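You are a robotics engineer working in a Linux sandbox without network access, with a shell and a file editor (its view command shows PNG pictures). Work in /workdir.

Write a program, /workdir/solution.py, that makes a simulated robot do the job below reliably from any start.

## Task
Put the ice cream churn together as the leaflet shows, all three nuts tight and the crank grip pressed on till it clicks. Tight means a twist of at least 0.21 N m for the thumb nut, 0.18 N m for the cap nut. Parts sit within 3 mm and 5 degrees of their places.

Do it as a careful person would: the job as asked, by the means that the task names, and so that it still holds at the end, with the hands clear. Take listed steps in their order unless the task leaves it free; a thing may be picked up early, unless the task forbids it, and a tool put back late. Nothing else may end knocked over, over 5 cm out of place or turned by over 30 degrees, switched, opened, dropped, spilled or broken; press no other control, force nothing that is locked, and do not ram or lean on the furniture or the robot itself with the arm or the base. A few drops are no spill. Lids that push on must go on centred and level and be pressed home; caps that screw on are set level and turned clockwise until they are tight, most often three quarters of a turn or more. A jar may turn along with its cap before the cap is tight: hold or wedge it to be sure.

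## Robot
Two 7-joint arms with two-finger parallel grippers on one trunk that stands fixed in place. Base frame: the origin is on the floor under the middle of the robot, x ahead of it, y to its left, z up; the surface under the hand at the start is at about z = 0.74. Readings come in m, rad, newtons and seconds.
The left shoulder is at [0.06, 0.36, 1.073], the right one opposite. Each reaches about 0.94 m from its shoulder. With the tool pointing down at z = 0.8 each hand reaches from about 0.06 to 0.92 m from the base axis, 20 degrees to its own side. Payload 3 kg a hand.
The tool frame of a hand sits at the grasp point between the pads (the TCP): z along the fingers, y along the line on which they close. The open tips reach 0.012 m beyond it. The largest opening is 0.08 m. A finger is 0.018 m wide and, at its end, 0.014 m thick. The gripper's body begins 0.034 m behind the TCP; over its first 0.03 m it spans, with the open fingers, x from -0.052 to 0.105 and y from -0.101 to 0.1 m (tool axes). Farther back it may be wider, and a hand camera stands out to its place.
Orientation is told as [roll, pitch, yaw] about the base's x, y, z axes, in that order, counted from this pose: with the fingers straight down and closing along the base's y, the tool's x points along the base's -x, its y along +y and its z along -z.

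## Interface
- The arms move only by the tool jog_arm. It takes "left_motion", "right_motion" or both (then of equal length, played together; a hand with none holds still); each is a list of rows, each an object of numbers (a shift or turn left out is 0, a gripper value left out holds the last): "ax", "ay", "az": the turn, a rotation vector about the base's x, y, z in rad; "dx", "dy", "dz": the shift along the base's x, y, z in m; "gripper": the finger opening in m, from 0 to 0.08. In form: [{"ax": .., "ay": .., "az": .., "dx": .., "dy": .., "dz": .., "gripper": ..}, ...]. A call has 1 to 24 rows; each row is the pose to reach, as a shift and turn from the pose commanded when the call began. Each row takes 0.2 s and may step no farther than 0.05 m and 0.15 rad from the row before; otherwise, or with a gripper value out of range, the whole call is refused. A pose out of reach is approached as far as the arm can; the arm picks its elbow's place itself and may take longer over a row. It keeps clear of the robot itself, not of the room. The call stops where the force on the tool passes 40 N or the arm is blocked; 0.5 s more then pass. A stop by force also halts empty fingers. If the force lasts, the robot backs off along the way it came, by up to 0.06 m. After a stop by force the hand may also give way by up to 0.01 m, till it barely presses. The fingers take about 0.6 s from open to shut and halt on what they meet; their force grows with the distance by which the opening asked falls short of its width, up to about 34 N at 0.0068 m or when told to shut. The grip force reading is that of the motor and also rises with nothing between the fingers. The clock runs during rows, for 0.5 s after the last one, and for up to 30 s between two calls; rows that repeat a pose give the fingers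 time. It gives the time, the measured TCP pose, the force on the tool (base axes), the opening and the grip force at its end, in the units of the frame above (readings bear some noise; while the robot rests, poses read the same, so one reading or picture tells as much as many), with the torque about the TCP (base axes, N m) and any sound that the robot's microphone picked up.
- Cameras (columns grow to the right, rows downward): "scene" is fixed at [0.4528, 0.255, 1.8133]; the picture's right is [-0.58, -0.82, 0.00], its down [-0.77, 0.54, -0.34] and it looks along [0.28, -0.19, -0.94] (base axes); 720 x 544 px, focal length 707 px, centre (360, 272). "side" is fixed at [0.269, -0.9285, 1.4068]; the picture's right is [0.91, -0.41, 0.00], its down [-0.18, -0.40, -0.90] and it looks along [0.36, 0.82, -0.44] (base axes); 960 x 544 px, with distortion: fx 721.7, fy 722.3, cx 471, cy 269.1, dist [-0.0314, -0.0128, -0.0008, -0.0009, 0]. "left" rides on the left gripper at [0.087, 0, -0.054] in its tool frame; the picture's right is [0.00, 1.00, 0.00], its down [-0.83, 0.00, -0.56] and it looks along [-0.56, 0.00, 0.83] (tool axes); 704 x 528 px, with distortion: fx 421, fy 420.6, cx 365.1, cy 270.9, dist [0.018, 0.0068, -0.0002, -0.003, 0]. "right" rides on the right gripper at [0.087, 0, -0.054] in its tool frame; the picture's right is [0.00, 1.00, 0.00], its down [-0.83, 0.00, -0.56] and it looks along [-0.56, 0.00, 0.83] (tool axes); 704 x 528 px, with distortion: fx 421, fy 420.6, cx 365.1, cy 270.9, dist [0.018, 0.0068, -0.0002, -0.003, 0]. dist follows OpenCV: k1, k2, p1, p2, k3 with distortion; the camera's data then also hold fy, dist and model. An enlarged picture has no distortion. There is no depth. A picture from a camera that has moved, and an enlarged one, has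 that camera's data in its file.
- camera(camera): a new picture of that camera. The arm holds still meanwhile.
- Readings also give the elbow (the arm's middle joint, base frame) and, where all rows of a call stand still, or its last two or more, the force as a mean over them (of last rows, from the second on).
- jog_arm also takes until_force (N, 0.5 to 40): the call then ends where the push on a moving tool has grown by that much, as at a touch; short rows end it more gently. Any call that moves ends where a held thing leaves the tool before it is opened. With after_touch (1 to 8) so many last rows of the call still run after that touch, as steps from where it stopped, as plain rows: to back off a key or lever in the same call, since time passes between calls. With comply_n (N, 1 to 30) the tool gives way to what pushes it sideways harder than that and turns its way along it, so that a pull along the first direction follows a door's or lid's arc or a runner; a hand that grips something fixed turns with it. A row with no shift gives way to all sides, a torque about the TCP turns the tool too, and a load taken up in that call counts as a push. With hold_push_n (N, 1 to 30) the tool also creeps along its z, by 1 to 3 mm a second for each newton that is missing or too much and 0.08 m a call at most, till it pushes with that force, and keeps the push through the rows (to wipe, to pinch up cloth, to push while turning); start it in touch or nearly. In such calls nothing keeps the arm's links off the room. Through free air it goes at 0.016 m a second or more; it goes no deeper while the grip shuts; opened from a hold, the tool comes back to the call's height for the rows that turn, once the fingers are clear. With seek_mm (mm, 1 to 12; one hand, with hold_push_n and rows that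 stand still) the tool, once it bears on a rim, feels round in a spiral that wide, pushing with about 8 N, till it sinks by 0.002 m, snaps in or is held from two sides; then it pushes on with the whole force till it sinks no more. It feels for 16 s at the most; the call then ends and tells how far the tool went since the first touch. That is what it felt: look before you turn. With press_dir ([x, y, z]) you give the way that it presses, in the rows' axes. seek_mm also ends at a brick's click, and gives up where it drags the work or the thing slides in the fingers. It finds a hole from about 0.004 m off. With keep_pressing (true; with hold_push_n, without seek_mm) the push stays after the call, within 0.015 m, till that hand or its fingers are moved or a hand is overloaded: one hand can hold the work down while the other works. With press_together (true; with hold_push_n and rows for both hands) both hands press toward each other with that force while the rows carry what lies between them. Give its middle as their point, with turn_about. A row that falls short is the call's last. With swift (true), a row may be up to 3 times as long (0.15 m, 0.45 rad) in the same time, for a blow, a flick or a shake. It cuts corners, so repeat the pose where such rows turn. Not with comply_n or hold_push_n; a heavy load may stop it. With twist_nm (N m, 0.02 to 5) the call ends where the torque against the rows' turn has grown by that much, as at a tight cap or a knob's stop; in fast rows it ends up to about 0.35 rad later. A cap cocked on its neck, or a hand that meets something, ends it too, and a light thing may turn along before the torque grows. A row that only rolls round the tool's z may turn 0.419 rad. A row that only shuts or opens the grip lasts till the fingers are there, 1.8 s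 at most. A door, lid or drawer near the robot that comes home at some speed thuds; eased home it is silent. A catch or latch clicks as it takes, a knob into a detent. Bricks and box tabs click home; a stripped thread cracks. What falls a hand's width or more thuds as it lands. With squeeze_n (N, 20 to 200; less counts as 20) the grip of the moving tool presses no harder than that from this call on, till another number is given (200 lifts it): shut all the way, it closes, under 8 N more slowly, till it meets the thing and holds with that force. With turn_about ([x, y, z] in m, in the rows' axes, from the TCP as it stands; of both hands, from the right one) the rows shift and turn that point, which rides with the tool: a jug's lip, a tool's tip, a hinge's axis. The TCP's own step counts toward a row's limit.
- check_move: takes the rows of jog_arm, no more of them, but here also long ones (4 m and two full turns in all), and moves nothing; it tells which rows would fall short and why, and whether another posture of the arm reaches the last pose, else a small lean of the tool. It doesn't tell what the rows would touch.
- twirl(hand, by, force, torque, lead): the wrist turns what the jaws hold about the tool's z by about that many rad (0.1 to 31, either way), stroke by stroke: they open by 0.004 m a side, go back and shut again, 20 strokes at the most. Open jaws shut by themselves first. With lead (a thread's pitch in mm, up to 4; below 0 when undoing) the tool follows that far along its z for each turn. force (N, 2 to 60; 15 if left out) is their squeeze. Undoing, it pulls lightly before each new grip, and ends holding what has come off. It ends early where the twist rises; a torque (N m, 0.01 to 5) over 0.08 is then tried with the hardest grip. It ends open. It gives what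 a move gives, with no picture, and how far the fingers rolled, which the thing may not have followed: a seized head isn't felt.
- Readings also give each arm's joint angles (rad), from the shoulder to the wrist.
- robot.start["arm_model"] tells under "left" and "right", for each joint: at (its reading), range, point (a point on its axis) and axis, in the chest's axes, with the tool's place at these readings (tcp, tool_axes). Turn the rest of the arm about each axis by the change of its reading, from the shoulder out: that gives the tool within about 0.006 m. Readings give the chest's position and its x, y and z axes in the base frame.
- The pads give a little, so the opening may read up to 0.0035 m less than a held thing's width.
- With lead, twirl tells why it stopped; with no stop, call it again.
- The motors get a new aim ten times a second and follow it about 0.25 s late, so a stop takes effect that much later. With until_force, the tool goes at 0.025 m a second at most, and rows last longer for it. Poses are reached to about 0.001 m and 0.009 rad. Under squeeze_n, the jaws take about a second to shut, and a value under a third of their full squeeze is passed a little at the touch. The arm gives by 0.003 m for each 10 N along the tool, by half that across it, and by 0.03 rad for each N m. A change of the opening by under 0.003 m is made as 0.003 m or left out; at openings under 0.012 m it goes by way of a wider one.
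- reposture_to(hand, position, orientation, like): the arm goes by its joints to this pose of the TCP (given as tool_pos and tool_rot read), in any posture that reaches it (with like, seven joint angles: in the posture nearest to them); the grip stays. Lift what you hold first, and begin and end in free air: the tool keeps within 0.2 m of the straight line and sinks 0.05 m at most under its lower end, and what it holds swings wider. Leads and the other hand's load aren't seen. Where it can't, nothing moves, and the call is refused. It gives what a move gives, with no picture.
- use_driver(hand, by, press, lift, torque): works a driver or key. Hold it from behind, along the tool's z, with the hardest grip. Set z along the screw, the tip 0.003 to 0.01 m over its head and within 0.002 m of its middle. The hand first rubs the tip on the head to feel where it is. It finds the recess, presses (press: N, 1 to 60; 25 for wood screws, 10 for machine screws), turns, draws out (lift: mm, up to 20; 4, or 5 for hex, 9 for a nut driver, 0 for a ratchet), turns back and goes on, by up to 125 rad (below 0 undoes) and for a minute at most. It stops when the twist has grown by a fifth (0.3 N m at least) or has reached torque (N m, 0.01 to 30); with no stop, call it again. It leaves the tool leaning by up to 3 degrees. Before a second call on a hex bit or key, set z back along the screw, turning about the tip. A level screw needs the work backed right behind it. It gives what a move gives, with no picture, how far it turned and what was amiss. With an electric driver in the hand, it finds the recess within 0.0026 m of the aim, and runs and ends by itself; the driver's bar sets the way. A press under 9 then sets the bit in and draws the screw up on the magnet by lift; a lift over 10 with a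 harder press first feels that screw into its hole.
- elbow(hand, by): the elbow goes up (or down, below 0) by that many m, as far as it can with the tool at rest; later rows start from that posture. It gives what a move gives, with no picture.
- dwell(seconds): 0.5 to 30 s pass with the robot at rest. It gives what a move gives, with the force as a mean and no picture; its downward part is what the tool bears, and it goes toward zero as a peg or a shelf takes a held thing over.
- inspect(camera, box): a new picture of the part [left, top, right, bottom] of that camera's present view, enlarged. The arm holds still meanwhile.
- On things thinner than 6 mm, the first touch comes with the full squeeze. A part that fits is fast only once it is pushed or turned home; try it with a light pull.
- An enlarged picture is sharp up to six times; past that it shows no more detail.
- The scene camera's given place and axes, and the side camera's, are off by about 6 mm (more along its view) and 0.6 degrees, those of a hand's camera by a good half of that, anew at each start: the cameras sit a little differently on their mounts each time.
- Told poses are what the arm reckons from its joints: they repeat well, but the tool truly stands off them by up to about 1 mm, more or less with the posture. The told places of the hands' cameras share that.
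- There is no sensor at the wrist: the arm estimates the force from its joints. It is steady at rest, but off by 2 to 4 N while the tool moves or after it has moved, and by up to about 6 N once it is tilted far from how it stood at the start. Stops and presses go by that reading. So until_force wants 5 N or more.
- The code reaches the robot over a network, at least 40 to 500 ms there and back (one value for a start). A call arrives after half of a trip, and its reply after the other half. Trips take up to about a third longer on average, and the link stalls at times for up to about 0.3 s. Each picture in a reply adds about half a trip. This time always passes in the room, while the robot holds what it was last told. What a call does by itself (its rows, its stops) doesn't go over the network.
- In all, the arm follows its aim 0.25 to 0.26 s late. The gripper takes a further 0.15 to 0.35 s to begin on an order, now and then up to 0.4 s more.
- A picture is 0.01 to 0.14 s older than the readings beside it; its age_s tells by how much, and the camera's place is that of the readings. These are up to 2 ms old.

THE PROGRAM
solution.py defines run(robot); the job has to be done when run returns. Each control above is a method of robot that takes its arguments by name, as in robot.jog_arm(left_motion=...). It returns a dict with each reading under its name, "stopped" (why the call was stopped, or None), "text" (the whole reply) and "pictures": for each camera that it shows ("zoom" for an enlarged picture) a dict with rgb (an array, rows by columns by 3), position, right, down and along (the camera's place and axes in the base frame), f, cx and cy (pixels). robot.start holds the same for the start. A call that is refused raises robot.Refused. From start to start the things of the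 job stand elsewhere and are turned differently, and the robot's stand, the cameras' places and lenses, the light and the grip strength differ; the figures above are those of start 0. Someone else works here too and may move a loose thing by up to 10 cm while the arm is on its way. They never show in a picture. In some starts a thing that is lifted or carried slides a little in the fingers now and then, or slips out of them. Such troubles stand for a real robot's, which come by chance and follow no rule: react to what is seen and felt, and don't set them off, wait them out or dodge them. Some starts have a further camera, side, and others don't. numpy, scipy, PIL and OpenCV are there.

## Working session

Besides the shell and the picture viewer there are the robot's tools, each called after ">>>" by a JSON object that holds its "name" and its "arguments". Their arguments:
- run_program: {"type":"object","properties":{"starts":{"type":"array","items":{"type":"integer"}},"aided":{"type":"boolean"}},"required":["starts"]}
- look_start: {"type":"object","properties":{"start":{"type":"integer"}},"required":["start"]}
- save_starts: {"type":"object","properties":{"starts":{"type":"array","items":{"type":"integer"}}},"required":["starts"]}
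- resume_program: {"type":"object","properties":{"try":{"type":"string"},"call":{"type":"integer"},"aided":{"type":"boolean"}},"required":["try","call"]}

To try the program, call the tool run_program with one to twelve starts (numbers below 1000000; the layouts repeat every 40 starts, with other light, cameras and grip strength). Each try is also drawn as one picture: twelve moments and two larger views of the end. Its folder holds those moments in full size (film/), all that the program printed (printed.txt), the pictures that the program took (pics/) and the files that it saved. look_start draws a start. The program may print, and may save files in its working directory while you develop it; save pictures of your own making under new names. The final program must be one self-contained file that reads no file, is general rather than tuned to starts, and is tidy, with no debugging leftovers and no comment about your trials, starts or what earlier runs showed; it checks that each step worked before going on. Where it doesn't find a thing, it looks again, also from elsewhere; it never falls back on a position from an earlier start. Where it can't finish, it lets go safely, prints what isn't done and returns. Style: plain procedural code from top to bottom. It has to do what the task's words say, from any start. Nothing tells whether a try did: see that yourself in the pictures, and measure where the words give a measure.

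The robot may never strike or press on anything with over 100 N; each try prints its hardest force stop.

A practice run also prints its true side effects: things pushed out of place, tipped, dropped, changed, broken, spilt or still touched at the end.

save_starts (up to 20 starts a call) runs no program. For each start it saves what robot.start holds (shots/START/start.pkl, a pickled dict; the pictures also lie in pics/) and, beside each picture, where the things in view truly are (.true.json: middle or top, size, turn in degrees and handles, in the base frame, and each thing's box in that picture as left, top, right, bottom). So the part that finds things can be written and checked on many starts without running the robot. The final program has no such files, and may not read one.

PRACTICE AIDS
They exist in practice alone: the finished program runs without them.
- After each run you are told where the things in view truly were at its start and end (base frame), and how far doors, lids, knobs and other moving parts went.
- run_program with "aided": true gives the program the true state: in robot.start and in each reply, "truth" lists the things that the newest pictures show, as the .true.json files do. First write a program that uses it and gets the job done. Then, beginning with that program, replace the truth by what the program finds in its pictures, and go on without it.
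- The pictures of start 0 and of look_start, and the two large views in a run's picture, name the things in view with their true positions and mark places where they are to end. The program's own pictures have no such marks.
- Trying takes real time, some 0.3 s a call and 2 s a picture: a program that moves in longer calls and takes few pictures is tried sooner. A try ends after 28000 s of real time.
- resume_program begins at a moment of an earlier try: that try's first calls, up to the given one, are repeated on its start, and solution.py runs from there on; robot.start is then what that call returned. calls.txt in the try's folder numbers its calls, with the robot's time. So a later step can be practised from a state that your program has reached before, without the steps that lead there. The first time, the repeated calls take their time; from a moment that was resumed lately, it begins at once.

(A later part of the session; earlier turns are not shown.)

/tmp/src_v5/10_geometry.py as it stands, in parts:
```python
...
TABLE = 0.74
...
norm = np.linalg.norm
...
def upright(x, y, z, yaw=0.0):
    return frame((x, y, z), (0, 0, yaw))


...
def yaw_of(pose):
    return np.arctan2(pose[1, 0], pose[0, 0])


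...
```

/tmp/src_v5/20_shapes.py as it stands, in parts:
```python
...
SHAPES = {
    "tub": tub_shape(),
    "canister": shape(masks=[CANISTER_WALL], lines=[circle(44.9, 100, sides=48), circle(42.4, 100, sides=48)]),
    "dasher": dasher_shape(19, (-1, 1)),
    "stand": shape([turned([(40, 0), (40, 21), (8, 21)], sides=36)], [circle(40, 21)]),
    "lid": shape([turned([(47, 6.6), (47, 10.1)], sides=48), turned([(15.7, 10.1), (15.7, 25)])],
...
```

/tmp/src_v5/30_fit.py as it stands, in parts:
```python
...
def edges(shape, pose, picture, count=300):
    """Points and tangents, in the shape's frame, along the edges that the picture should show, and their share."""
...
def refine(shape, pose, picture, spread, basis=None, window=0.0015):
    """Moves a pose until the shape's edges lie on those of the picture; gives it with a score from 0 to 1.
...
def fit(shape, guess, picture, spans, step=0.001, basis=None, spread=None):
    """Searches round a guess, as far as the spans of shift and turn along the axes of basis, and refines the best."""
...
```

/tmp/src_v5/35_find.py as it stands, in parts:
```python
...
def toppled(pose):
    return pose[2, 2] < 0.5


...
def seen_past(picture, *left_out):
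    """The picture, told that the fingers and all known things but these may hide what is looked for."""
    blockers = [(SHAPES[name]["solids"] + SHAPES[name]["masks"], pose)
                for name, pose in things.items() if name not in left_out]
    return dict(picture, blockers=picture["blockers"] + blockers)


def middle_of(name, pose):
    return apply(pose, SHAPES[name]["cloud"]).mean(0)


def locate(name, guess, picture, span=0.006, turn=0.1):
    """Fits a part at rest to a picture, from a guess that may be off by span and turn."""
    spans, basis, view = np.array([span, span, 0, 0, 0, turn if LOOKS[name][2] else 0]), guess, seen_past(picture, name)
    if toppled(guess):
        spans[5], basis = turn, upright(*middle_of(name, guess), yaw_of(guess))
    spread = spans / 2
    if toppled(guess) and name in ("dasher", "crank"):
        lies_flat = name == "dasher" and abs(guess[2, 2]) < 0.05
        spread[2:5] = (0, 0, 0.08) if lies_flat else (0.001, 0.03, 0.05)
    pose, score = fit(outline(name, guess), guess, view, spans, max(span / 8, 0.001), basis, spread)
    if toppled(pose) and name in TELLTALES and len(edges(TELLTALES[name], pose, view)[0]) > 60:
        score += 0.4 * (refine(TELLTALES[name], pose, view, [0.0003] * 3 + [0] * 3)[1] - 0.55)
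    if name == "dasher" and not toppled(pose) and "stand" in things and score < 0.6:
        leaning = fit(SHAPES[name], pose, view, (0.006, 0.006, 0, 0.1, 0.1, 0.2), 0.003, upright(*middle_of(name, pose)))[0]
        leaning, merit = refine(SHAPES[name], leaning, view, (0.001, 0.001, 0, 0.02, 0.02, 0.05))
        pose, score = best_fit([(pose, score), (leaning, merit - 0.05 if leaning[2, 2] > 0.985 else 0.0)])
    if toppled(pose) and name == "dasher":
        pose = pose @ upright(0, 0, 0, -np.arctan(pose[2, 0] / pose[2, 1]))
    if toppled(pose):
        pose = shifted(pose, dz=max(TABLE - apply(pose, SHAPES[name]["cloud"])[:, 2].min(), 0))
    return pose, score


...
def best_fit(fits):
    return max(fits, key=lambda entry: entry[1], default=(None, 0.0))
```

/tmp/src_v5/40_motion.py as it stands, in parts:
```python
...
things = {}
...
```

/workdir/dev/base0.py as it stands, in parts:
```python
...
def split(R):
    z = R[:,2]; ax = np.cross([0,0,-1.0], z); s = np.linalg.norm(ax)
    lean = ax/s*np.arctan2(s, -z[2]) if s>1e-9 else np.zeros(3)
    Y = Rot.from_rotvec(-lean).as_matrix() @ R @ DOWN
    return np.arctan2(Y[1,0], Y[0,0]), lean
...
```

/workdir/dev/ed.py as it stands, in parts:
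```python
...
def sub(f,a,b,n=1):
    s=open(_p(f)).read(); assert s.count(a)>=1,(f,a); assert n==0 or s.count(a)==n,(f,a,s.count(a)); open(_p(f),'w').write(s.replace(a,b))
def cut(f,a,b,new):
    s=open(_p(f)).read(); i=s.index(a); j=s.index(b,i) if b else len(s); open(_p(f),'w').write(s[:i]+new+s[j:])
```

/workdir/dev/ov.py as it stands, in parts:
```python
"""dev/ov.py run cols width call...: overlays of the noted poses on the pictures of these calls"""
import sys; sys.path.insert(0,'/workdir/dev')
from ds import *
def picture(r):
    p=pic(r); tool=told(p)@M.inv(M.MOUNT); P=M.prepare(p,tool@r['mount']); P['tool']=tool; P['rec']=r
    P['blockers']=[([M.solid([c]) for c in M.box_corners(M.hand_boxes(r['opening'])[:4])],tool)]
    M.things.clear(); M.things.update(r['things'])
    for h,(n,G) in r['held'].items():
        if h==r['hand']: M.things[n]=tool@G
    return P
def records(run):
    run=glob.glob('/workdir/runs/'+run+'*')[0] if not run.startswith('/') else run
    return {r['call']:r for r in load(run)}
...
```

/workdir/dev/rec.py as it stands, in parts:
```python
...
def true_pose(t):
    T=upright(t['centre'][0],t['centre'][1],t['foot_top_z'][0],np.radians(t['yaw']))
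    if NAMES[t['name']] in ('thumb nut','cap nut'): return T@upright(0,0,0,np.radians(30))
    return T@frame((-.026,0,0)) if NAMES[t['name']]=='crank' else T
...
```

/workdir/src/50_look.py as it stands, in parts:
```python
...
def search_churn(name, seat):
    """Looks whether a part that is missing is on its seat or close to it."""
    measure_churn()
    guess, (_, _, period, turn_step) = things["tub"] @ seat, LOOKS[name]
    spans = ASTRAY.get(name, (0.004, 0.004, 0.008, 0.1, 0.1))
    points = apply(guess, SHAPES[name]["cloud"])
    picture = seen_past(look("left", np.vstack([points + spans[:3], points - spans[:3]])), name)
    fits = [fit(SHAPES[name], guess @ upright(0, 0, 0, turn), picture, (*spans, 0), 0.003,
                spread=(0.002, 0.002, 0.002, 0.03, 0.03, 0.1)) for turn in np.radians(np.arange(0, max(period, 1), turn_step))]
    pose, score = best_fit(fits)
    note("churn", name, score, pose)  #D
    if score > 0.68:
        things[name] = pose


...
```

```bash
cd /workdir/dev; python3 - <<'E'
from ed import *
cut('35','''    if name == "dasher" and not toppled(pose) and "stand" in things and score < 0.6:''','''    if toppled(pose) and name == "dasher":''','''    if name == "dasher" and not toppled(pose):
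        if "stand" in things and score < 0.6:
            leaning = fit(SHAPES[name], pose, view, (0.006, 0.006, 0, 0.1, 0.1, 0.2), 0.003, upright(*middle_of(name, pose)))[0]
            leaning, merit = refine(SHAPES[name], leaning, view, (0.001, 0.001, 0, 0.02, 0.02, 0.05))
            pose, score = best_fit([(pose, score), (leaning, merit - 0.05 if leaning[2, 2] > 0.985 else 0.0)])
        stand, view = upright(*pose[:2, 3], TABLE), seen_past(picture, name, "stand")
        score += 0.35 * (fit(SHAPES["stand"], stand, view, (0.003, 0.003, 0, 0, 0, 0))[1] - 0.45)
''')
E
cat ed.py; sed -n '/^def locate/,/^def find/p' ../src/35_find.py; cat > /tmp/v.py <<'E'
import sys; sys.path.insert(0,'/workdir/dev')
from ov import *
out=[]
for run in sorted(glob.glob('/workdir/runs/0[245]*')):
    if run.split('/')[-1][:3] not in ('044','050','051','052'): continue
    try: R=records(run)
    except Exception as e: continue
    for c,r in R.items():
        for n,k in r.get('notes',[]):
            if len(n)>3 and n[0] in('find','close','  near') and n[1]=='dasher' and n[3] is not None and n[3][2,2]>.9:
                P=picture(r); T=n[3]; tr=[M.true_pose(t) for t in r['truth'] if t['name']=='dasher']
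                e=np.linalg.norm(tr[0][:2,3]-T[:2,3]) if tr else 9
                pose,sc=M.locate('dasher',M.upright(*T[:2,3],.744,M.yaw_of(T)),P,.005,.15)
                if n[0]=='find': sc*=M.edges(M.SHAPES['dasher'],pose,M.seen_past(P,'dasher'))[2]
                out.append((n[0],e<.01,round(sc,2),round(n[2],2),run[-12:],c))
for kind in('find','close','  near'):
    print(kind,'false'); [print('  ',*o[2:]) for o in sorted(out,reverse=True) if o[0]==kind and not o[1]]
    print(kind,'true'); [print('  ',*o[2:]) for o in [o for o in sorted(out) if o[0]==kind and o[1]][:10]]
E
python3 /tmp/v.py
```

```text
import glob
def _p(f): return glob.glob('/workdir/src/'+f+'*')[0]
def sub(f,a,b,n=1):
    s=open(_p(f)).read(); assert s.count(a)>=1,(f,a); assert n==0 or s.count(a)==n,(f,a,s.count(a)); open(_p(f),'w').write(s.replace(a,b))
def cut(f,a,b,new):
    s=open(_p(f)).read(); i=s.index(a); j=s.index(b,i) if b else len(s); open(_p(f),'w').write(s[:i]+new+s[j:])
def locate(name, guess, picture, span=0.006, turn=0.1):
    """Fits a part at rest to a picture, from a guess that may be off by span and turn."""
    spans, basis, view = np.array([span, span, 0, 0, 0, turn if LOOKS[name][2] else 0]), guess, seen_past(picture, name)
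    if toppled(guess):
        spans[5], basis = turn, upright(*middle_of(name, guess), yaw_of(guess))
    spread = spans / 2
    if toppled(guess) and name in ("dasher", "crank"):
        lies_flat = name == "dasher" and abs(guess[2, 2]) < 0.05
        spread[2:5] = (0, 0, 0.08) if lies_flat else (0.001, 0.03, 0.05)
    pose, score = fit(outline(name, guess), guess, view, spans, max(span / 8, 0.001), basis, spread)
    if toppled(pose) and name in TELLTALES and len(edges(TELLTALES[name], pose, view)[0]) > 60:
        score += 0.4 * (refine(TELLTALES[name], pose, view, [0.0003] * 3 + [0] * 3)[1] - 0.55)
    if name == "dasher" and not toppled(pose):
        if "stand" in things and score < 0.6:
            leaning = fit(SHAPES[name], pose, view, (0.006, 0.006, 0, 0.1, 0.1, 0.2), 0.003, upright(*middle_of(name, pose)))[0]
            leaning, merit = refine(SHAPES[name], leaning, view, (0.001, 0.001, 0, 0.02, 0.02, 0.05))
            pose, score = best_fit([(pose, score), (leaning, merit - 0.05 if leaning[2, 2] > 0.985 else 0.0)])
        stand, view = upright(*pose[:2, 3], TABLE), seen_past(picture, name, "stand")
        score += 0.35 * (fit(SHAPES["stand"], stand, view, (0.003, 0.003, 0, 0, 0, 0))[1] - 0.45)
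    if toppled(pose) and name == "dasher":
        pose = pose @ upright(0, 0, 0, -np.arctan(pose[2, 0] / pose[2, 1]))
    if toppled(pose):
        pose = shifted(pose, dz=max(TABLE - apply(pose, SHAPES[name]["cloud"])[:, 2].min(), 0))
    return pose, score


def find(name, picture, roll, near=None):
find false
   0.77 0.31 /051_start87 113
   0.75 0.29 /051_start87 124
   0.74 0.31 /051_start87 212
   0.69 0.35 /051_start87 218
   0.68 0.34 /051_start87 130
   0.44 0.57 /050_start80 78
   0.39 0.57 052_start100 124
   0.38 0.58 052_start100 154
   0.38 0.57 052_start100 169
   0.38 0.57 052_start100 10
   0.37 0.56 052_start100 139
   0.37 0.5 /050_start89 294
   0.37 0.41 /050_start84 251
   0.37 0.41 /050_start84 251
   0.37 0.41 /050_start84 251
   0.37 0.41 /050_start84 251
   0.37 0.37 /050_start89 180
   0.37 0.37 /050_start89 180
   0.37 0.37 /050_start89 180
   0.37 0.37 /050_start89 180
   0.36 0.56 052_start100 184
   0.36 0.48 /050_start89 198
   0.36 0.41 /050_start84 135
   0.36 0.41 /050_start84 135
   0.36 0.41 /050_start84 135
   0.36 0.41 /050_start84 135
   0.35 0.57 /050_start80 225
   0.35 0.5 /050_start89 99
   0.35 0.39 /050_start84 213
   0.35 0.39 /050_start84 213
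   0.35 0.39 /050_start84 213
   0.35 0.39 /050_start84 213
   0.34 0.51 /050_start89 146
   0.34 0.48 /050_start89 245
   0.34 0.39 /050_start89 291
   0.34 0.39 /050_start89 291
   0.34 0.39 /050_start89 291
   0.34 0.39 /050_start89 291
   0.34 0.38 /050_start89 143
   0.34 0.38 /050_start89 143
   0.34 0.38 /050_start89 143
   0.34 0.38 /050_start89 143
   0.33 0.58 /050_start80 175
   0.33 0.42 /050_start80 100
   0.33 0.42 /050_start80 100
   0.33 0.42 /050_start80 100
   0.33 0.42 /050_start80 100
   0.33 0.4 /050_start80 103
   0.33 0.4 /050_start80 103
   0.33 0.4 /050_start80 103
   0.33 0.4 /050_start80 103
   0.32 0.58 /050_start80 277
   0.32 0.56 /050_start80 125
   0.32 0.41 /050_start89 122
   0.32 0.41 /050_start89 122
   0.32 0.41 /050_start89 122
   0.32 0.41 /050_start89 122
   0.32 0.41 /050_start86 74
   0.32 0.41 /050_start86 74
   0.32 0.41 /050_start86 74
   0.32 0.41 /050_start86 74
   0.32 0.38 /050_start89 96
   0.32 0.38 /050_start89 96
   0.32 0.38 /050_start89 96
   0.32 0.38 /050_start89 96
   0.32 0.37 /050_start89 229
   0.32 0.37 /050_start89 229
   0.32 0.37 /050_start89 229
   0.32 0.37 /050_start89 229
   0.32 0.34 /050_start80 255
   0.32 0.34 /050_start80 255
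   0.32 0.34 /050_start80 255
   0.32 0.34 /050_start80 255
   0.32 0.34 /050_start80 194
   0.32 0.34 /050_start80 194
   0.32 0.34 /050_start80 194
   0.32 0.34 /050_start80 194
   0.32 0.3 /050_start80 246
   0.32 0.3 /050_start80 246
   0.32 0.3 /050_start80 246
   0.32 0.3 /050_start80 246
   0.31 0.45 /050_start80 300
   0.31 0.44 /050_start80 147
   0.31 0.42 /050_start86 59
   0.31 0.42 /050_start86 59
   0.31 0.42 /050_start86 59
   0.31 0.42 /050_start86 59
   0.31 0.38 /050_start89 83
   0.31 0.38 /050_start89 83
   0.31 0.38 /050_start89 83
   0.31 0.38 /050_start89 83
   0.31 0.34 /050_start80 222
   0.31 0.34 /050_start80 222
   0.31 0.34 /050_start80 222
   0.31 0.34 /050_start80 222
   0.3 0.37 /050_start80 153
   0.3 0.37 /050_start80 153
   0.3 0.37 /050_start80 153
   0.3 0.37 /050_start80 153
   0.3 0.36 /050_start80 306
   0.3 0.36 /050_start80 306
   0.3 0.36 /050_start80 306
   0.3 0.36 /050_start80 306
   0.3 0.33 /050_start80 297
   0.3 0.33 /050_start80 297
   0.3 0.33 /050_start80 297
   0.3 0.33 /050_start80 297
   0.3 0.32 /050_start80 122
   0.3 0.32 /050_start80 122
   0.3 0.32 /050_start80 122
   0.3 0.32 /050_start80 122
   0.3 0.28 /050_start89 288
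   0.3 0.28 /050_start89 288
   0.3 0.28 /050_start89 288
   0.3 0.28 /050_start89 288
   0.3 0.25 /050_start80 161
   0.3 0.25 /050_start80 161
   0.3 0.25 /050_start80 161
   0.3 0.25 /050_start80 161
   0.3 0.24 /050_start89 262
   0.3 0.24 /050_start89 262
   0.3 0.24 /050_start89 262
   0.3 0.24 /050_start89 262
   0.3 0.24 /050_start89 163
   0.3 0.24 /050_start89 163
   0.3 0.24 /050_start89 163
   0.3 0.24 /050_start89 163
   0.29 0.34 /050_start80 97
   0.29 0.34 /050_start80 97
   0.29 0.34 /050_start80 97
   0.29 0.34 /050_start80 97
   0.29 0.33 /050_start80 172
   0.29 0.33 /050_start80 172
   0.29 0.33 /050_start80 172
   0.29 0.33 /050_start80 172
   0.29 0.29 /050_start86 64
   0.29 0.29 /050_start86 64
   0.29 0.29 /050_start86 64
   0.29 0.29 /050_start86 64
   0.29 0.28 /050_start86 77
   0.29 0.28 /050_start86 77
   0.29 0.28 /050_start86 77
   0.29 0.28 /050_start86 77
   0.29 0.25 /050_start89 311
   0.29 0.25 /050_start89 311
   0.29 0.25 /050_start89 311
   0.29 0.25 /050_start89 311
   0.29 0.24 /050_start89 116
   0.29 0.24 /050_start89 116
   0.29 0.24 /050_start89 116
   0.29 0.24 /050_start89 116
   0.28 0.44 /050_start89 169
   0.28 0.38 /050_start89 242
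   0.28 0.38 /050_start89 242
   0.28 0.38 /050_start89 242
   0.28 0.38 /050_start89 242
   0.28 0.36 /050_start89 276
   0.28 0.36 /050_start89 276
   0.28 0.36 /050_start89 276
   0.28 0.36 /050_start89 276
   0.28 0.36 /050_start89 195
   0.28 0.36 /050_start89 195
   0.28 0.36 /050_start89 195
   0.28 0.36 /050_start89 195
   0.28 0.34 /050_start80 274
   0.28 0.34 /050_start80 274
   0.28 0.34 /050_start80 274
   0.28 0.34 /050_start80 274
   0.28 0.34 /050_start80 144
   0.28 0.34 /050_start80 144
   0.28 0.34 /050_start80 144
   0.28 0.34 /050_start80 144
   0.28 0.31 /050_start84 245
   0.28 0.31 /050_start84 245
   0.28 0.31 /050_start84 245
   0.28 0.31 /050_start84 245
   0.28 0.29 /050_start84 192
   0.28 0.29 /050_start84 192
   0.28 0.29 /050_start84 192
   0.28 0.29 /050_start84 192
   0.28 0.25 /050_start80 211
   0.28 0.25 /050_start80 211
   0.28 0.25 /050_start80 211
   0.28 0.25 /050_start80 211
   0.27 0.41 /050_start89 268
   0.27 0.41 /050_start89 268
   0.27 0.41 /050_start89 268
   0.27 0.41 /050_start89 268
   0.27 0.35 /050_start89 130
   0.27 0.35 /050_start89 130
   0.27 0.35 /050_start89 130
   0.27 0.35 /050_start89 130
   0.27 0.32 /050_start88 115
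   0.27 0.32 /050_start88 115
   0.27 0.32 /050_start88 115
   0.27 0.32 /050_start88 115
   0.27 0.3 /050_start84 207
   0.27 0.3 /050_start84 207
   0.27 0.3 /050_start84 207
   0.27 0.3 /050_start84 207
   0.27 0.24 /050_start80 314
   0.27 0.24 /050_start80 314
   0.27 0.24 /050_start80 314
   0.27 0.24 /050_start80 314
   0.26 0.36 /050_start88 77
   0.26 0.36 /050_start88 77
   0.26 0.36 /050_start88 77
   0.26 0.36 /050_start88 77
   0.26 0.34 /050_start80 73
   0.26 0.34 /050_start80 73
   0.26 0.34 /050_start80 73
   0.26 0.34 /050_start80 73
   0.26 0.32 /050_start84 129
   0.26 0.32 /050_start84 129
   0.26 0.32 /050_start84 129
   0.26 0.32 /050_start84 129
   0.26 0.32 /050_start84 78
   0.26 0.32 /050_start84 78
   0.26 0.32 /050_start84 78
   0.26 0.32 /050_start84 78
   0.26 0.31 /050_start84 232
   0.26 0.31 /050_start84 232
   0.26 0.31 /050_start84 232
   0.26 0.31 /050_start84 232
   0.26 0.26 /050_start88 161
   0.26 0.26 /050_start88 161
   0.26 0.26 /050_start88 161
   0.26 0.26 /050_start88 161
   0.26 0.26 /050_start88 123
   0.26 0.26 /050_start88 123
   0.26 0.26 /050_start88 123
   0.26 0.26 /050_start88 123
   0.25 0.36 /050_start88 153
   0.25 0.36 /050_start88 153
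   0.25 0.36 /050_start88 153
   0.25 0.36 /050_start88 153
   0.25 0.33 /050_start88 112
   0.25 0.33 /050_start88 112
   0.25 0.33 /050_start88 112
   0.25 0.33 /050_start88 112
   0.25 0.32 /050_start84 91
   0.25 0.32 /050_start84 91
   0.25 0.32 /050_start84 91
   0.25 0.32 /050_start84 91
   0.25 0.3 /050_start89 166
   0.25 0.3 /050_start89 166
   0.25 0.3 /050_start89 166
   0.25 0.3 /050_start89 166
   0.25 0.25 /050_start80 263
   0.25 0.25 /050_start80 263
   0.25 0.25 /050_start80 263
   0.25 0.25 /050_start80 263
   0.24 0.44 /050_start89 251
   0.24 0.32 /050_start88 150
   0.24 0.32 /050_start88 150
   0.24 0.32 /050_start88 150
   0.24 0.32 /050_start88 150
   0.24 0.32 /050_start88 99
   0.24 0.32 /050_start88 99
   0.24 0.32 /050_start88 99
   0.24 0.32 /050_start88 99
   0.24 0.29 /050_start89 265
   0.24 0.29 /050_start89 265
   0.24 0.29 /050_start89 265
   0.24 0.29 /050_start89 265
   0.24 0.25 /051_start87 210
   0.24 0.24 /050_start80 111
   0.24 0.24 /050_start80 111
   0.24 0.24 /050_start80 111
   0.24 0.24 /050_start80 111
   0.23 0.35 /050_start88 191
   0.23 0.35 /050_start88 191
   0.23 0.35 /050_start88 191
   0.23 0.35 /050_start88 191
   0.23 0.35 /050_start80 203
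   0.23 0.35 /050_start80 203
   0.23 0.35 /050_start80 203
   0.23 0.35 /050_start80 203
   0.23 0.32 /050_start88 213
   0.23 0.32 /050_start88 213
   0.23 0.32 /050_start88 213
   0.23 0.32 /050_start88 213
   0.23 0.32 /050_start88 61
   0.23 0.32 /050_start88 61
   0.23 0.32 /050_start88 61
   0.23 0.32 /050_start88 61
   0.23 0.3 /050_start84 154
   0.23 0.3 /050_start84 154
   0.23 0.3 /050_start84 154
   0.23 0.3 /050_start84 154
   0.22 0.48 /050_start89 152
   0.22 0.34 /050_start88 175
   0.22 0.34 /050_start88 175
   0.22 0.34 /050_start88 175
   0.22 0.34 /050_start88 175
   0.22 0.32 /050_start88 188
   0.22 0.32 /050_start88 188
   0.22 0.32 /050_start88 188
   0.22 0.32 /050_start88 188
   0.22 0.29 /051_start86 96
   0.22 0.29 /050_start89 314
   0.22 0.29 /050_start89 314
   0.22 0.29 /050_start89 314
   0.22 0.29 /050_start89 314
   0.22 0.25 /050_start89 215
   0.22 0.25 /050_start89 215
   0.22 0.25 /050_start89 215
   0.22 0.25 /050_start89 215
   0.21 0.31 /050_start80 114
   0.21 0.31 /050_start80 114
   0.21 0.31 /050_start80 114
   0.21 0.31 /050_start80 114
   0.2 0.46 /050_start80 249
   0.2 0.45 /050_start80 197
   0.2 0.39 /050_start89 155
   0.2 0.32 /050_start88 137
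   0.2 0.32 /050_start88 137
   0.2 0.32 /050_start88 137
   0.2 0.32 /050_start88 137
   0.2 0.32 /050_start88 74
   0.2 0.32 /050_start88 74
   0.2 0.32 /050_start88 74
   0.2 0.32 /050_start88 74
   0.2 0.28 /050_start88 91
   0.2 0.28 /050_start88 91
   0.2 0.28 /050_start88 91
   0.2 0.28 /050_start88 91
   0.2 0.26 /050_start88 199
   0.2 0.26 /050_start88 199
   0.2 0.26 /050_start88 199
   0.2 0.26 /050_start88 199
   0.19 0.47 /050_start89 204
   0.19 0.36 /050_start89 303
   0.19 0.36 /050_start89 207
   0.19 0.32 /050_start86 80
   0.19 0.32 /050_start86 80
   0.19 0.32 /050_start86 80
   0.19 0.32 /050_start86 80
   0.18 0.45 /050_start89 207
   0.18 0.32 /050_start80 280
   0.18 0.31 /051_start86 108
   0.18 0.31 /050_start84 181
   0.18 0.31 /050_start84 181
   0.18 0.31 /050_start84 181
   0.18 0.31 /050_start84 181
   0.18 0.31 /050_start84 105
   0.18 0.31 /050_start84 105
   0.18 0.31 /050_start84 105
   0.18 0.31 /050_start84 105
   0.18 0.31 /050_start80 81
   0.18 0.28 /051_start86 131
   0.18 0.27 /051_start80 95
   0.17 0.49 /050_start89 155
   0.17 0.47 /050_start89 105
   0.17 0.39 /050_start89 254
   0.17 0.32 /051_start86 143
   0.17 0.31 /050_start84 259
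   0.17 0.31 /050_start84 259
   0.17 0.31 /050_start84 259
   0.17 0.31 /050_start84 259
   0.17 0.3 /050_start84 221
   0.17 0.3 /050_start84 221
   0.17 0.3 /050_start84 221
   0.17 0.3 /050_start84 221
   0.17 0.29 /051_start80 142
   0.17 0.27 /051_start86 166
   0.17 0.26 /050_start88 205
   0.17 0.26 /050_start88 205
   0.17 0.26 /050_start88 205
   0.17 0.26 /050_start88 205
   0.17 0.26 /050_start88 193
   0.17 0.26 /050_start88 193
   0.17 0.26 /050_start88 193
   0.17 0.26 /050_start88 193
   0.17 0.23 /050_start84 132
   0.17 0.23 /050_start84 132
   0.17 0.23 /050_start84 132
   0.17 0.23 /050_start84 132
   0.16 0.49 /050_start89 303
   0.16 0.48 /050_start89 254
   0.16 0.47 /050_start89 300
   0.16 0.4 /050_start89 105
   0.16 0.35 /050_start89 172
   0.16 0.31 /050_start89 119
   0.16 0.31 /050_start89 119
   0.16 0.31 /050_start89 119
   0.16 0.31 /050_start89 119
   0.16 0.3 /051_start86 178
   0.16 0.3 /050_start84 143
   0.16 0.3 /050_start84 143
   0.16 0.3 /050_start84 143
   0.16 0.3 /050_start84 143
   0.16 0.29 /050_start89 218
   0.16 0.29 /050_start89 218
   0.16 0.29 /050_start89 218
   0.16 0.29 /050_start89 218
   0.16 0.25 /050_start88 126
   0.16 0.25 /050_start88 126
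   0.16 0.25 /050_start88 126
   0.16 0.25 /050_start88 126
   0.16 0.25 /050_start84 157
   0.16 0.25 /050_start84 157
   0.16 0.25 /050_start84 157
   0.16 0.25 /050_start84 157
   0.15 0.35 /050_start89 108
   0.15 0.29 /050_start84 167
   0.15 0.29 /050_start84 167
   0.15 0.29 /050_start84 167
   0.15 0.29 /050_start84 167
   0.15 0.28 /050_start80 228
   0.15 0.27 /050_start88 167
   0.15 0.27 /050_start88 167
   0.15 0.27 /050_start88 167
   0.15 0.27 /050_start88 167
   0.15 0.24 /051_start86 172
   0.15 0.24 /051_start86 137
   0.15 0.23 /050_start88 88
   0.15 0.23 /050_start88 88
   0.15 0.23 /050_start88 88
   0.15 0.23 /050_start88 88
   0.15 0.19 /050_start84 235
   0.15 0.19 /050_start84 235
   0.15 0.19 /050_start84 235
   0.15 0.19 /050_start84 235
   0.15 0.19 /050_start84 210
   0.15 0.19 /050_start84 210
   0.15 0.19 /050_start84 210
   0.15 0.19 /050_start84 210
   0.15 0.19 /050_start84 119
   0.15 0.19 /050_start84 119
   0.15 0.19 /050_start84 119
   0.15 0.19 /050_start84 119
   0.14 0.55 /050_start80 280
   0.14 0.4 /050_start89 172
   0.14 0.4 /050_start89 172
   0.14 0.4 /050_start89 172
   0.14 0.3 /050_start80 178
   0.14 0.28 /050_start88 85
   0.14 0.28 /050_start88 85
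   0.14 0.28 /050_start88 85
   0.14 0.28 /050_start88 85
   0.14 0.24 /051_start85 99
   0.14 0.24 /050_start88 202
   0.14 0.24 /050_start88 202
   0.14 0.24 /050_start88 202
   0.14 0.24 /050_start88 202
   0.13 0.56 /050_start80 81
   0.13 0.55 /050_start80 178
   0.13 0.51 /050_start89 149
   0.13 0.27 /051_start87 201
   0.13 0.26 /050_start88 56
   0.13 0.26 /050_start88 56
   0.13 0.26 /050_start88 56
   0.13 0.26 /050_start88 56
   0.13 0.25 /050_start88 129
   0.13 0.25 /050_start88 129
   0.13 0.25 /050_start88 129
   0.13 0.25 /050_start88 129
   0.13 0.24 /050_start88 155
   0.13 0.24 /050_start88 155
   0.13 0.24 /050_start88 155
   0.13 0.24 /050_start88 155
   0.13 0.24 /050_start88 71
   0.13 0.24 /050_start88 71
   0.13 0.24 /050_start88 71
   0.13 0.24 /050_start88 71
   0.13 0.23 /050_start88 164
   0.13 0.23 /050_start88 164
   0.13 0.23 /050_start88 164
   0.13 0.23 /050_start88 164
   0.13 0.22 /050_start88 158
   0.13 0.22 /050_start88 158
   0.13 0.22 /050_start88 158
   0.13 0.22 /050_start88 158
   0.13 0.2 /050_start84 248
   0.13 0.2 /050_start84 248
   0.13 0.2 /050_start84 248
   0.13 0.2 /050_start84 248
   0.13 0.19 /050_start84 10
   0.12 0.45 /050_start89 108
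   0.12 0.25 /050_start88 172
   0.12 0.25 /050_start88 172
   0.12 0.25 /050_start88 172
   0.12 0.25 /050_start88 172
   0.12 0.24 /050_start88 210
   0.12 0.24 /050_start88 210
   0.12 0.24 /050_start88 210
   0.12 0.24 /050_start88 210
   0.12 0.24 /050_start88 109
   0.12 0.24 /050_start88 109
   0.12 0.24 /050_start88 109
   0.12 0.24 /050_start88 109
   0.12 0.24 /050_start88 79
   0.12 0.24 /050_start88 79
   0.12 0.24 /050_start88 79
   0.12 0.24 /050_start88 79
   0.12 0.23 /050_start88 134
   0.12 0.23 /050_start88 134
   0.12 0.23 /050_start88 134
   0.12 0.23 /050_start88 134
   0.11 0.55 /050_start80 228
   0.11 0.51 /050_start89 201
   0.11 0.48 /050_start89 102
   0.11 0.24 /051_start80 170
   0.11 0.24 /050_start88 185
   0.11 0.24 /050_start88 185
   0.11 0.24 /050_start88 185
   0.11 0.24 /050_start88 185
   0.11 0.23 /050_start88 82
   0.11 0.23 /050_start88 82
   0.11 0.23 /050_start88 82
   0.11 0.23 /050_start88 82
   0.11 0.22 /050_start88 96
   0.11 0.22 /050_start88 96
   0.11 0.22 /050_start88 96
   0.11 0.22 /050_start88 96
   0.11 0.2 /050_start88 120
   0.11 0.2 /050_start88 120
   0.11 0.2 /050_start88 120
   0.11 0.2 /050_start88 120
   0.11 0.19 /050_start84 81
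   0.11 0.19 /050_start84 81
   0.11 0.19 /050_start84 81
   0.11 0.19 /050_start84 81
   0.11 0.18 /050_start84 94
   0.11 0.18 /050_start84 94
   0.11 0.18 /050_start84 94
   0.11 0.18 /050_start84 94
   0.11 0.17 /050_start84 195
   0.11 0.17 /050_start84 195
   0.11 0.17 /050_start84 195
   0.11 0.17 /050_start84 195
   0.1 0.24 /050_start88 147
   0.1 0.24 /050_start88 147
   0.1 0.24 /050_start88 147
   0.1 0.24 /050_start88 147
   0.09 0.5 /050_start89 297
   0.09 0.5 /050_start89 248
   0.09 0.28 /050_start80 128
   0.09 0.23 /050_start88 196
   0.09 0.23 /050_start88 196
   0.09 0.23 /050_start88 196
   0.09 0.23 /050_start88 196
   0.07 0.18 /050_start80 164
   0.07 0.18 /050_start80 164
   0.07 0.18 /050_start80 164
   0.07 0.18 /050_start80 164
   0.06 0.18 /050_start84 170
   0.06 0.18 /050_start84 170
   0.06 0.18 /050_start84 170
   0.06 0.18 /050_start84 170
   0.06 0.17 /050_start80 317
   0.06 0.17 /050_start80 317
   0.06 0.17 /050_start80 317
   0.06 0.17 /050_start80 317
   0.05 0.49 /050_start80 84
   0.05 0.47 /050_start80 181
   0.05 0.19 /050_start80 214
   0.05 0.19 /050_start80 214
   0.05 0.19 /050_start80 214
   0.05 0.19 /050_start80 214
   0.05 0.18 /050_start80 266
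   0.05 0.18 /050_start80 266
   0.05 0.18 /050_start80 266
   0.05 0.18 /050_start80 266
   0.05 0.04 /051_start87 77
   0.04 0.5 /050_start80 231
   0.04 0.26 /050_start80 95
   0.04 0.17 /050_start88 145
   0.04 0.17 /050_start84 262
   0.04 0.17 /050_start84 262
   0.04 0.17 /050_start84 262
   0.04 0.17 /050_start84 262
   0.04 0.17 /050_start84 184
   0.04 0.17 /050_start84 184
   0.04 0.17 /050_start84 184
   0.04 0.17 /050_start84 184
   0.04 0.17 /050_start84 108
   0.04 0.17 /050_start84 108
   0.04 0.17 /050_start84 108
   0.04 0.17 /050_start84 108
   0.03 0.54 /050_start80 128
   0.03 0.18 /050_start89 138
   0.03 0.18 /050_start84 146
   0.03 0.18 /050_start84 146
   0.03 0.18 /050_start84 146
   0.03 0.18 /050_start84 146
   0.03 0.17 /050_start84 224
   0.03 0.17 /050_start84 224
   0.03 0.17 /050_start84 224
   0.03 0.17 /050_start84 224
   0.03 0.15 /051_start80 164
   0.02 0.26 /050_start80 231
   0.02 0.24 /050_start80 181
   0.01 0.5 /050_start80 283
   0.01 0.42 /050_start80 134
   0.01 0.37 /050_start80 150
   0.01 0.37 /050_start80 150
   0.01 0.37 /050_start80 150
   0.01 0.26 /050_start80 84
   0.01 0.25 /050_start80 283
   0.01 0.14 /050_start84 127
   -0.0 0.42 /050_start80 252
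   -0.0 0.42 /050_start80 252
   -0.0 0.42 /050_start80 252
   -0.0 0.3 /050_start80 142
   -0.0 0.26 /050_start80 294
   -0.0 0.24 /050_start89 91
   -0.0 0.19 /050_start84 243
   0.0 0.16 /050_start80 150
   0.0 0.15 /050_start80 131
   -0.01 0.47 /050_start80 131
   -0.01 0.41 /050_start80 200
   -0.01 0.41 /050_start80 200
   -0.01 0.41 /050_start80 200
   -0.01 0.4 /050_start80 303
   -0.01 0.4 /050_start80 303
   -0.01 0.4 /050_start80 303
   -0.01 0.18 /050_start89 285
   -0.02 0.46 /050_start80 234
   -0.02 0.45 /050_start80 286
   -0.03 0.15 /050_start80 303
   -0.03 0.15 /050_start80 286
   -0.03 0.15 /050_start80 200
   -0.03 0.15 /050_start80 134
   -0.04 0.45 /050_start80 87
   -0.04 0.16 /050_start80 234
   -0.04 0.16 /050_start80 184
   -0.04 0.15 /050_start80 87
   -0.05 0.46 /050_start80 184
   -0.05 0.15 /050_start80 252
find true
   0.18 0.25 /050_start88 117
   0.18 0.25 /050_start88 117
   0.18 0.25 /050_start88 117
   0.18 0.25 /050_start88 117
   0.45 0.39 /051_start87 72
   0.47 0.4 /051_start87 195
   0.47 0.41 /051_start87 107
   0.47 0.42 /051_start87 157
   0.51 0.47 052_start100 5
   0.57 0.52 /050_start84 5
close false
   0.25 0.36 /050_start89 254
   0.25 0.35 /050_start89 207
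   0.21 0.36 /050_start89 155
   0.18 0.45 052_start100 127
   0.18 0.39 /050_start89 102
   0.18 0.32 /050_start89 105
   0.18 0.29 /050_start89 201
   0.17 0.33 /050_start89 300
   0.17 0.26 /050_start80 231
   0.16 0.4 /050_start89 303
   0.16 0.32 /050_start89 251
   0.16 0.3 /050_start89 149
   0.16 0.24 /050_start80 181
   0.15 0.32 /050_start89 297
   0.15 0.31 /050_start80 81
   0.15 0.29 /050_start89 248
   0.15 0.24 /050_start80 283
   0.15 0.22 /050_start80 134
   0.14 0.31 /050_start89 108
   0.14 0.29 /050_start80 280
   0.13 0.31 /050_start80 228
   0.13 0.27 /050_start80 84
   0.12 0.34 /050_start89 172
   0.12 0.31 /050_start89 152
   0.12 0.3 /050_start80 178
   0.12 0.28 /050_start80 128
   0.11 0.45 052_start100 172
   0.11 0.32 /050_start89 204
   0.11 0.31 /050_start84 204
   0.1 0.23 /050_start80 87
   0.09 0.45 052_start100 187
   0.09 0.45 052_start100 157
   0.08 0.44 052_start100 142
   0.07 0.27 /050_start89 91
   0.07 0.23 /050_start80 184
   0.06 0.23 /050_start80 286
   0.06 0.23 /050_start80 131
   0.05 0.31 /050_start89 138
   0.05 0.3 /050_start88 183
   0.05 0.24 /050_start80 234
   0.04 0.35 /050_start89 237
   0.04 0.35 /050_start88 145
   0.04 0.34 /050_start88 69
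   0.04 0.29 /050_start84 89
   0.03 0.32 /050_start80 294
   0.03 0.29 /050_start86 72
   0.03 0.25 /050_start80 192
   0.03 0.21 /050_start80 252
   0.03 0.21 /050_start80 200
   0.03 0.19 /050_start80 303
   0.02 0.38 /050_start88 107
   0.02 0.36 /050_start80 243
   0.02 0.34 /050_start84 127
   0.02 0.31 /050_start84 165
   0.02 0.26 /050_start80 142
   0.02 0.18 /050_start80 150
   0.0 0.33 /050_start80 95
   -0.0 0.32 /050_start89 189
   -0.01 0.21 /050_start84 243
   -0.02 0.34 /050_start89 285
close true
   0.52 0.63 /044_start58 118
   0.6 0.68 /044_start61 52
   0.6 0.69 /050_start85 45
   0.64 0.7 /051_start85 40
   0.64 0.71 052_start101 50
   0.65 0.66 /052_start97 46
   0.65 0.68 /044_start55 58
   0.65 0.69 /051_start80 60
   0.65 0.7 /052_start90 49
   0.65 0.71 /044_start54 53
  near false
   -0.14 0.46 052_start100 99
  near true
   0.16 0.62 /050_start82 28
   0.36 0.73 /051_start80 8
   0.44 0.66 /050_start85 8
   0.5 0.64 /051_start85 8
   0.63 0.32 /051_start87 27
   0.63 0.65 /050_start85 42
   0.64 0.71 /051_start83 8
   0.64 0.75 /050_start86 8
   0.66 0.59 /044_start58 11
   0.66 0.72 /052_start96 23
```

```bash
cd /workdir; grep -h -A3 'pick bridge' runs/0[45]*/printed.txt | grep 'pick bridge\|held bridge' | sed 's/\[[^]]*\]//; s/ERR.*//' | paste - - | awk '{print $5,$7,$8,$9,$14,$15,$16,$17,$18,$19,$20,$21}' | sort -k4 | head -40; cd dev; python3 - <<'E'
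from ed import *
sub('50','''    if score > 0.68:
        things[name] = pose''','''    if score > (0.68 if name == "dasher" else 0.76):
        things[name] = pose''')
E
grep -h ' churn ' ../runs/0[2-5]*/printed.txt | grep -v 'dasher\|Setback\|The' | awk '{print $4,$5,$6}' | sort | uniq | awk '$2>0.6 || $3>0.6' | tr '\n' ';'
```

```text
0.86 -0.1 1.2) turn=(-0.0 pick bridge 0.0320 hand=left cost=-0.0442 lean=0.0000 x=-0.0100 
0.81 -0.1 1.7) turn=(0.1 pick bridge 0.0318 hand=left cost=2.30 lean=0.0000 x=-0.0600 
0.83 0.0 0.9) turn=(1.0 pick bridge 0.0319 hand=left cost=2.00 lean=0.0000 x=0.0600 
0.84 -0.1 0.9) turn=(1.3 pick bridge 0.0320 hand=left cost=0.83 lean=0.0000 x=0.0500 
0.88 -0.2 1.9) turn=(1.6 pick bridge 0.0319 hand=left cost=0.51 lean=0.0000 x=0.0400 
0.0319 cost=1.68 lean=0.15 x=-0.0100 0.91 off=(-2.3 -0.1 1.8) turn=(1.2 0.8 3.2) 
0.0000 cost=0.95 lean=0.0000 x=-0.0500 0.0320 hand=left cost=1.10 lean=0.0000 x=0.0600   
0.0319 cost=1.11 lean=0.0000 x=-0.0500 0.78 off=(-1.1 0.0 1.3) turn=(-1.0 10.7 2.8) 
0.0318 cost=1.10 lean=0.0000 x=-0.0500 0.80 off=(-0.6 -0.1 1.9) turn=(-0.5 7.1 -1.6) 
0.0319 cost=0.87 lean=0.0000 x=-0.0500 0.82 off=(0.7 -0.0 1.6) turn=(-0.7 4.3 -1.1) 
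0.0320 cost=1.58 lean=0.15 x=-0.0500 0.85 off=(-1.9 -0.1 1.3) turn=(-0.3 11.4 1.1) 
0.0318 cost=1.62 lean=0.15 x=-0.0500 0.88 off=(-1.7 -0.1 1.6) turn=(-0.5 8.4 -1.1) 
0.0319 cost=1.42 lean=0.0000 x=-0.0600 0.81 off=(-1.1 -0.1 1.1) turn=(-1.3 10.6 -0.6) 
0.0319 cost=2.71 lean=0.15 x=-0.0600 0.86 off=(-2.2 -0.1 1.3) turn=(-1.2 19.0 3.6) 
0.0319 cost=0.25 lean=0.0000 x=0.0000 0.77 off=(-2.2 0.1 0.7) turn=(-1.5 -9.5 -0.0) 
0.0320 cost=1.41 lean=0.15 x=0.0000 0.91 off=(-3.1 -0.0 1.9) turn=(0.1 2.5 -4.7) 
0.0318 cost=-0.0434 lean=0.0000 x=0.0100 0.0318 hand=left cost=-0.0411 lean=0.0000 x=-0.0100   
0.0320 cost=-0.0446 lean=0.0000 x=0.0100 0.79 off=(-1.7 0.1 0.6) turn=(-1.4 15.1 0.8) 
0.0319 cost=0.74 lean=0.0000 x=0.0100 0.84 off=(-3.6 -0.2 1.7) turn=(0.2 5.1 -0.5) 
0.0319 cost=0.90 lean=0.0000 x=0.0400 0.75 off=(-2.6 -0.1 2.2) turn=(-0.7 62.1 2.9) 
0.0318 cost=1.00 lean=0.0000 x=0.0400 0.83 off=(-0.4 0.0 1.6) turn=(0.0 14.1 5.2) 
0.0318 cost=1.50 lean=0.0000 x=0.0500 0.85 off=(0.4 -0.0 1.2) turn=(0.2 12.7 -1.6) 
0.0318 cost=0.75 lean=0.0000 x=0.0500 0.87 off=(-0.1 0.1 2.1) turn=(-0.9 10.9 1.6) 
0.0320 cost=1.17 lean=0.0000 x=0.0600 0.67 off=(-0.4 0.1 1.1) turn=(0.8 149.7 2.0) 
0.0319 cost=0.92 lean=0.0000 x=0.0600 0.74 off=(-1.3 -0.0 1.0) turn=(-1.2 7.7 -3.1) 
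0.0319 cost=0.98 lean=0.0000 x=0.0600 0.80 off=(0.1 -0.1 1.7) turn=(0.4 3.6 -6.4) 
bridge 0.88 [730.6;bridge 0.88 [766.4;bridge 0.89 [730.4;canister 0.58 [737.6;canister 0.59 [735.9;canister 0.60 [736.0;canister 0.61 [735.9;canister 0.84 [755.1;canister 0.84 [764.4;canister 0.90 [762.3;cap nut 0.88;grip 0.40 [705.2;grip 0.43 [705.4;grip 0.43 [714.7;grip 0.44 [713.7;grip 0.46 [647.3;grip 0.46 [705.2;grip 0.46 [716.7;grip 0.46 [723.1;grip 0.47 [705.1;grip 0.48 [713.9;grip 0.51 [646.1;grip 0.51 [722.6;grip 0.52 [701.1;grip 0.53 [683.0;grip 0.53 [713.8;grip 0.54 [730.3;grip 0.56 [725.4;grip 0.56 [726.5;grip 0.58 [738.5;grip 0.59 [689.6;grip 0.63 [739.7;grip 0.69 [681.7;grip 0.69 [682.5;grip 0.71 [681.1;grip 0.72 [681.5;lid 0.53 [761.1;lid 0.82 [767.6;lid 0.83 [767.5;
```

```bash
cd /workdir; dev/mk
```

```text
1897 solution.py
```

>>> {"name": "run_program", "arguments": {"starts": [100,101], "aided": true}}

```text
start 100: the program ran to its end; ended at 1674 s after 643 calls; force stops 0; side effects: none; picture: runs/053_start100/film.png
truly, at the start (base frame, m): churn tub middle [0.738, 0.134, 0.821], turned -79.0 degrees; churn canister middle [0.635, 0.331, 0.79], turned -100.0 degrees; dasher middle [0.88, 0.335, 0.82], turned -95.0 degrees; canister lid middle [0.824, 0.462, 0.753], turned -121.0 degrees; churn bridge middle [0.78, -0.041, 0.746], turned -1.0 degrees; churn crank middle [0.885, -0.125, 0.758], turned -97.0 degrees; thumb nut middle [0.569, -0.07, 0.747], turned -94.0 degrees; thumb nut middle [0.677, -0.208, 0.747], turned -113.0 degrees; cap nut middle [0.646, -0.112, 0.75], turned -75.0 degrees; crank grip middle [0.714, -0.15, 0.763], turned -116.0 degrees
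truly, at the end (base frame, m): churn tub middle [0.698, 0.146, 0.821], turned -84.0 degrees; churn canister middle [0.699, 0.147, 0.804], turned 160.0 degrees; dasher middle [0.699, 0.147, 0.834], turned -85.0 degrees; canister lid middle [0.699, 0.146, 0.859], turned -176.0 degrees; churn bridge middle [0.699, 0.147, 0.882], turned 96.0 degrees; churn crank middle [0.672, 0.144, 0.908], turned -174.0 degrees; thumb nut middle [0.709, 0.051, 0.895], turned -117.0 degrees; thumb nut middle [0.688, 0.241, 0.895], turned -106.0 degrees; cap nut middle [0.698, 0.146, 0.911], turned -142.0 degrees; crank grip middle [0.643, 0.141, 0.924], turned 160.0 degrees; jar lid middle [0.676, -0.705, 0.76], turned -90.0 degrees
74.1 t0.0]  ERR(1.1 0.5 -1.1) -0.1
642 t1671 turn 0.0972 
The churn is put together.
                                                                                                                                                                                                                                                                                                                                                                                                                                                                                                                                                                                                                                                                                                                                                                                                                                                                                                                                                                                                                                                                                                                                                                                                                                                
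END 9 seated

start 101: the program ran to its end; ended at 1633 s after 553 calls; force stops 0; side effects: none; picture: runs/053_start101/film.png
truly, at the start (base frame, m): churn tub middle [0.785, 0.145, 0.821], turned -78.0 degrees; churn canister middle [0.606, 0.312, 0.79], turned -82.0 degrees; dasher middle [0.854, 0.357, 0.82], turned -87.0 degrees; canister lid middle [0.707, 0.508, 0.753], turned -80.0 degrees; churn bridge middle [0.749, -0.029, 0.746], turned 10.0 degrees; churn crank middle [0.858, -0.126, 0.758], turned -128.0 degrees; thumb nut middle [0.592, -0.064, 0.747], turned -66.0 degrees; thumb nut middle [0.671, -0.105, 0.747], turned -104.0 degrees; cap nut middle [0.78, -0.13, 0.75], turned -69.0 degrees; crank grip middle [0.691, -0.189, 0.763], turned -74.0 degrees
truly, at the end (base frame, m): churn tub middle [0.761, 0.152, 0.821], turned -87.0 degrees; churn canister middle [0.762, 0.152, 0.804], turned -172.0 degrees; dasher middle [0.761, 0.151, 0.834], turned -89.0 degrees; canister lid middle [0.762, 0.152, 0.859], turned -140.0 degrees; churn bridge middle [0.762, 0.151, 0.882], turned -87.0 degrees; churn crank middle [0.734, 0.15, 0.908], turned -178.0 degrees; thumb nut middle [0.766, 0.056, 0.895], turned -60.0 degrees; thumb nut middle [0.755, 0.248, 0.895], turned -105.0 degrees; cap nut middle [0.761, 0.151, 0.911], turned -43.0 degrees; crank grip middle [0.705, 0.149, 0.923], turned -155.0 degrees; jar lid middle [0.676, -0.705, 0.76], turned -90.0 degrees
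y-178.0 t0.0]  ERR(0.7 0.7 -0.9) 0.0
552 t1629 turn 0.49 
The churn is put together.
                                                                                                                                                                                                                                                                                                                                                                                                                                                                                                                                                                                                                                                                                                                                                                                                                                                                                                                                                                                                                                                                                                                                                                                                                                                
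END 9 seated
```

```bash
cd /workdir; grep -h 'bridge\|Setback\|EVENT' runs/053_start101/printed.txt | cut -c1-190 | head -30; grep -h 'Setback\|EVENT\|find dasher' runs/053_start100/printed.txt | cut -c1-190
```

```text
5 t8 find bridge 0.90 [748.4 -29.5 740.0 y9.8 t0.0] all=0.90  ERR(-0.6 -0.5 -0.0) -0.2
81 t165   near bridge 0.95 [749.0 -28.4 740.0 y9.8 t0.0]  ERR(0.0 0.6 -0.0) -0.2
122 t247 == lay on the bridge 
128 t256 close bridge 0.81 [749.8 -29.0 740.0 y9.6 t0.0] off=(0.7 -0.6 -0.0) all=0.81  ERR(0.8 -0.0 -0.0) -0.4
134 t268 pick bridge 0.0319 [749.8 -29.0 740.0 y9.6 t0.0] hand=left cost=0.93 lean=0.0000 x=-0.0500  ERR(0.8 -0.0 -0.0) -0.4
138 t276 held bridge 0.89 [763.8 153.0 925.6 y-83.8 t0.7] off=(-0.5 0.0 1.8) turn=(-0.8 13.7 1.1)  ERR(-0.2 -1.0 -1.4) 0.2
147 t294 slide bridge [763.2 154.7 874.8 y-84.1 t0.2] short=-0.0011 force=(-1.6 -1.9 -0.8)  ERR(-0.8 0.7 -52.2) -0.1
150 t297 confirm bridge 0.61 [763.4 154.1 876.0 y-84.3 t0.0] off=(0.2 -0.3 -0.0)  ERR(-0.6 -0.9 -0.0) -0.3
166 t326 track bridge 0.73 [763.4 155.5 876.0 y-84.3 t0.0] off=(0.4 0.6 0.0)  ERR(-0.6 0.5 -0.0) -0.3
224 t651 track bridge 0.74 [762.8 152.5 876.0 y-87.3 t0.0] off=(-0.1 0.2 -0.0)  ERR(-0.2 0.5 -0.0) -0.3
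341 t1048 track bridge 0.71 [761.8 152.5 876.0 y-87.2 t0.0] off=(-0.0 0.0 -0.0)  ERR(-0.2 -0.5 -0.0) -0.2
393 t1152 track bridge 0.73 [761.9 152.6 876.0 y-87.1 t0.0] off=(-0.1 -0.0 -0.0)  ERR(-0.1 -0.4 0.0) -0.1
514 t1558 track bridge 0.76 [760.5 152.1 876.0 y-87.1 t0.0] off=(-0.6 1.0 -0.0)  ERR(-1.5 1.1 0.0) -0.1
5 t8 find dasher 0.50 [880.1 335.0 744.0 y83.0 t0.0] all=0.50  ERR(0.1 0.0 -0.0) -2.0
10 t23 find dasher 0.43 [947.6 -165.4 744.0 y-8.4 t0.0] all=0.43  ERR(67.6 -500.4 -0.0) 86.6
13 t30 find dasher 0.56 [879.4 335.3 744.0 y84.2 t0.0] all=0.56  ERR(-0.6 0.3 -0.0) -0.8
Setback while trying to lay on the bridge: the bridge does not go to its place
```

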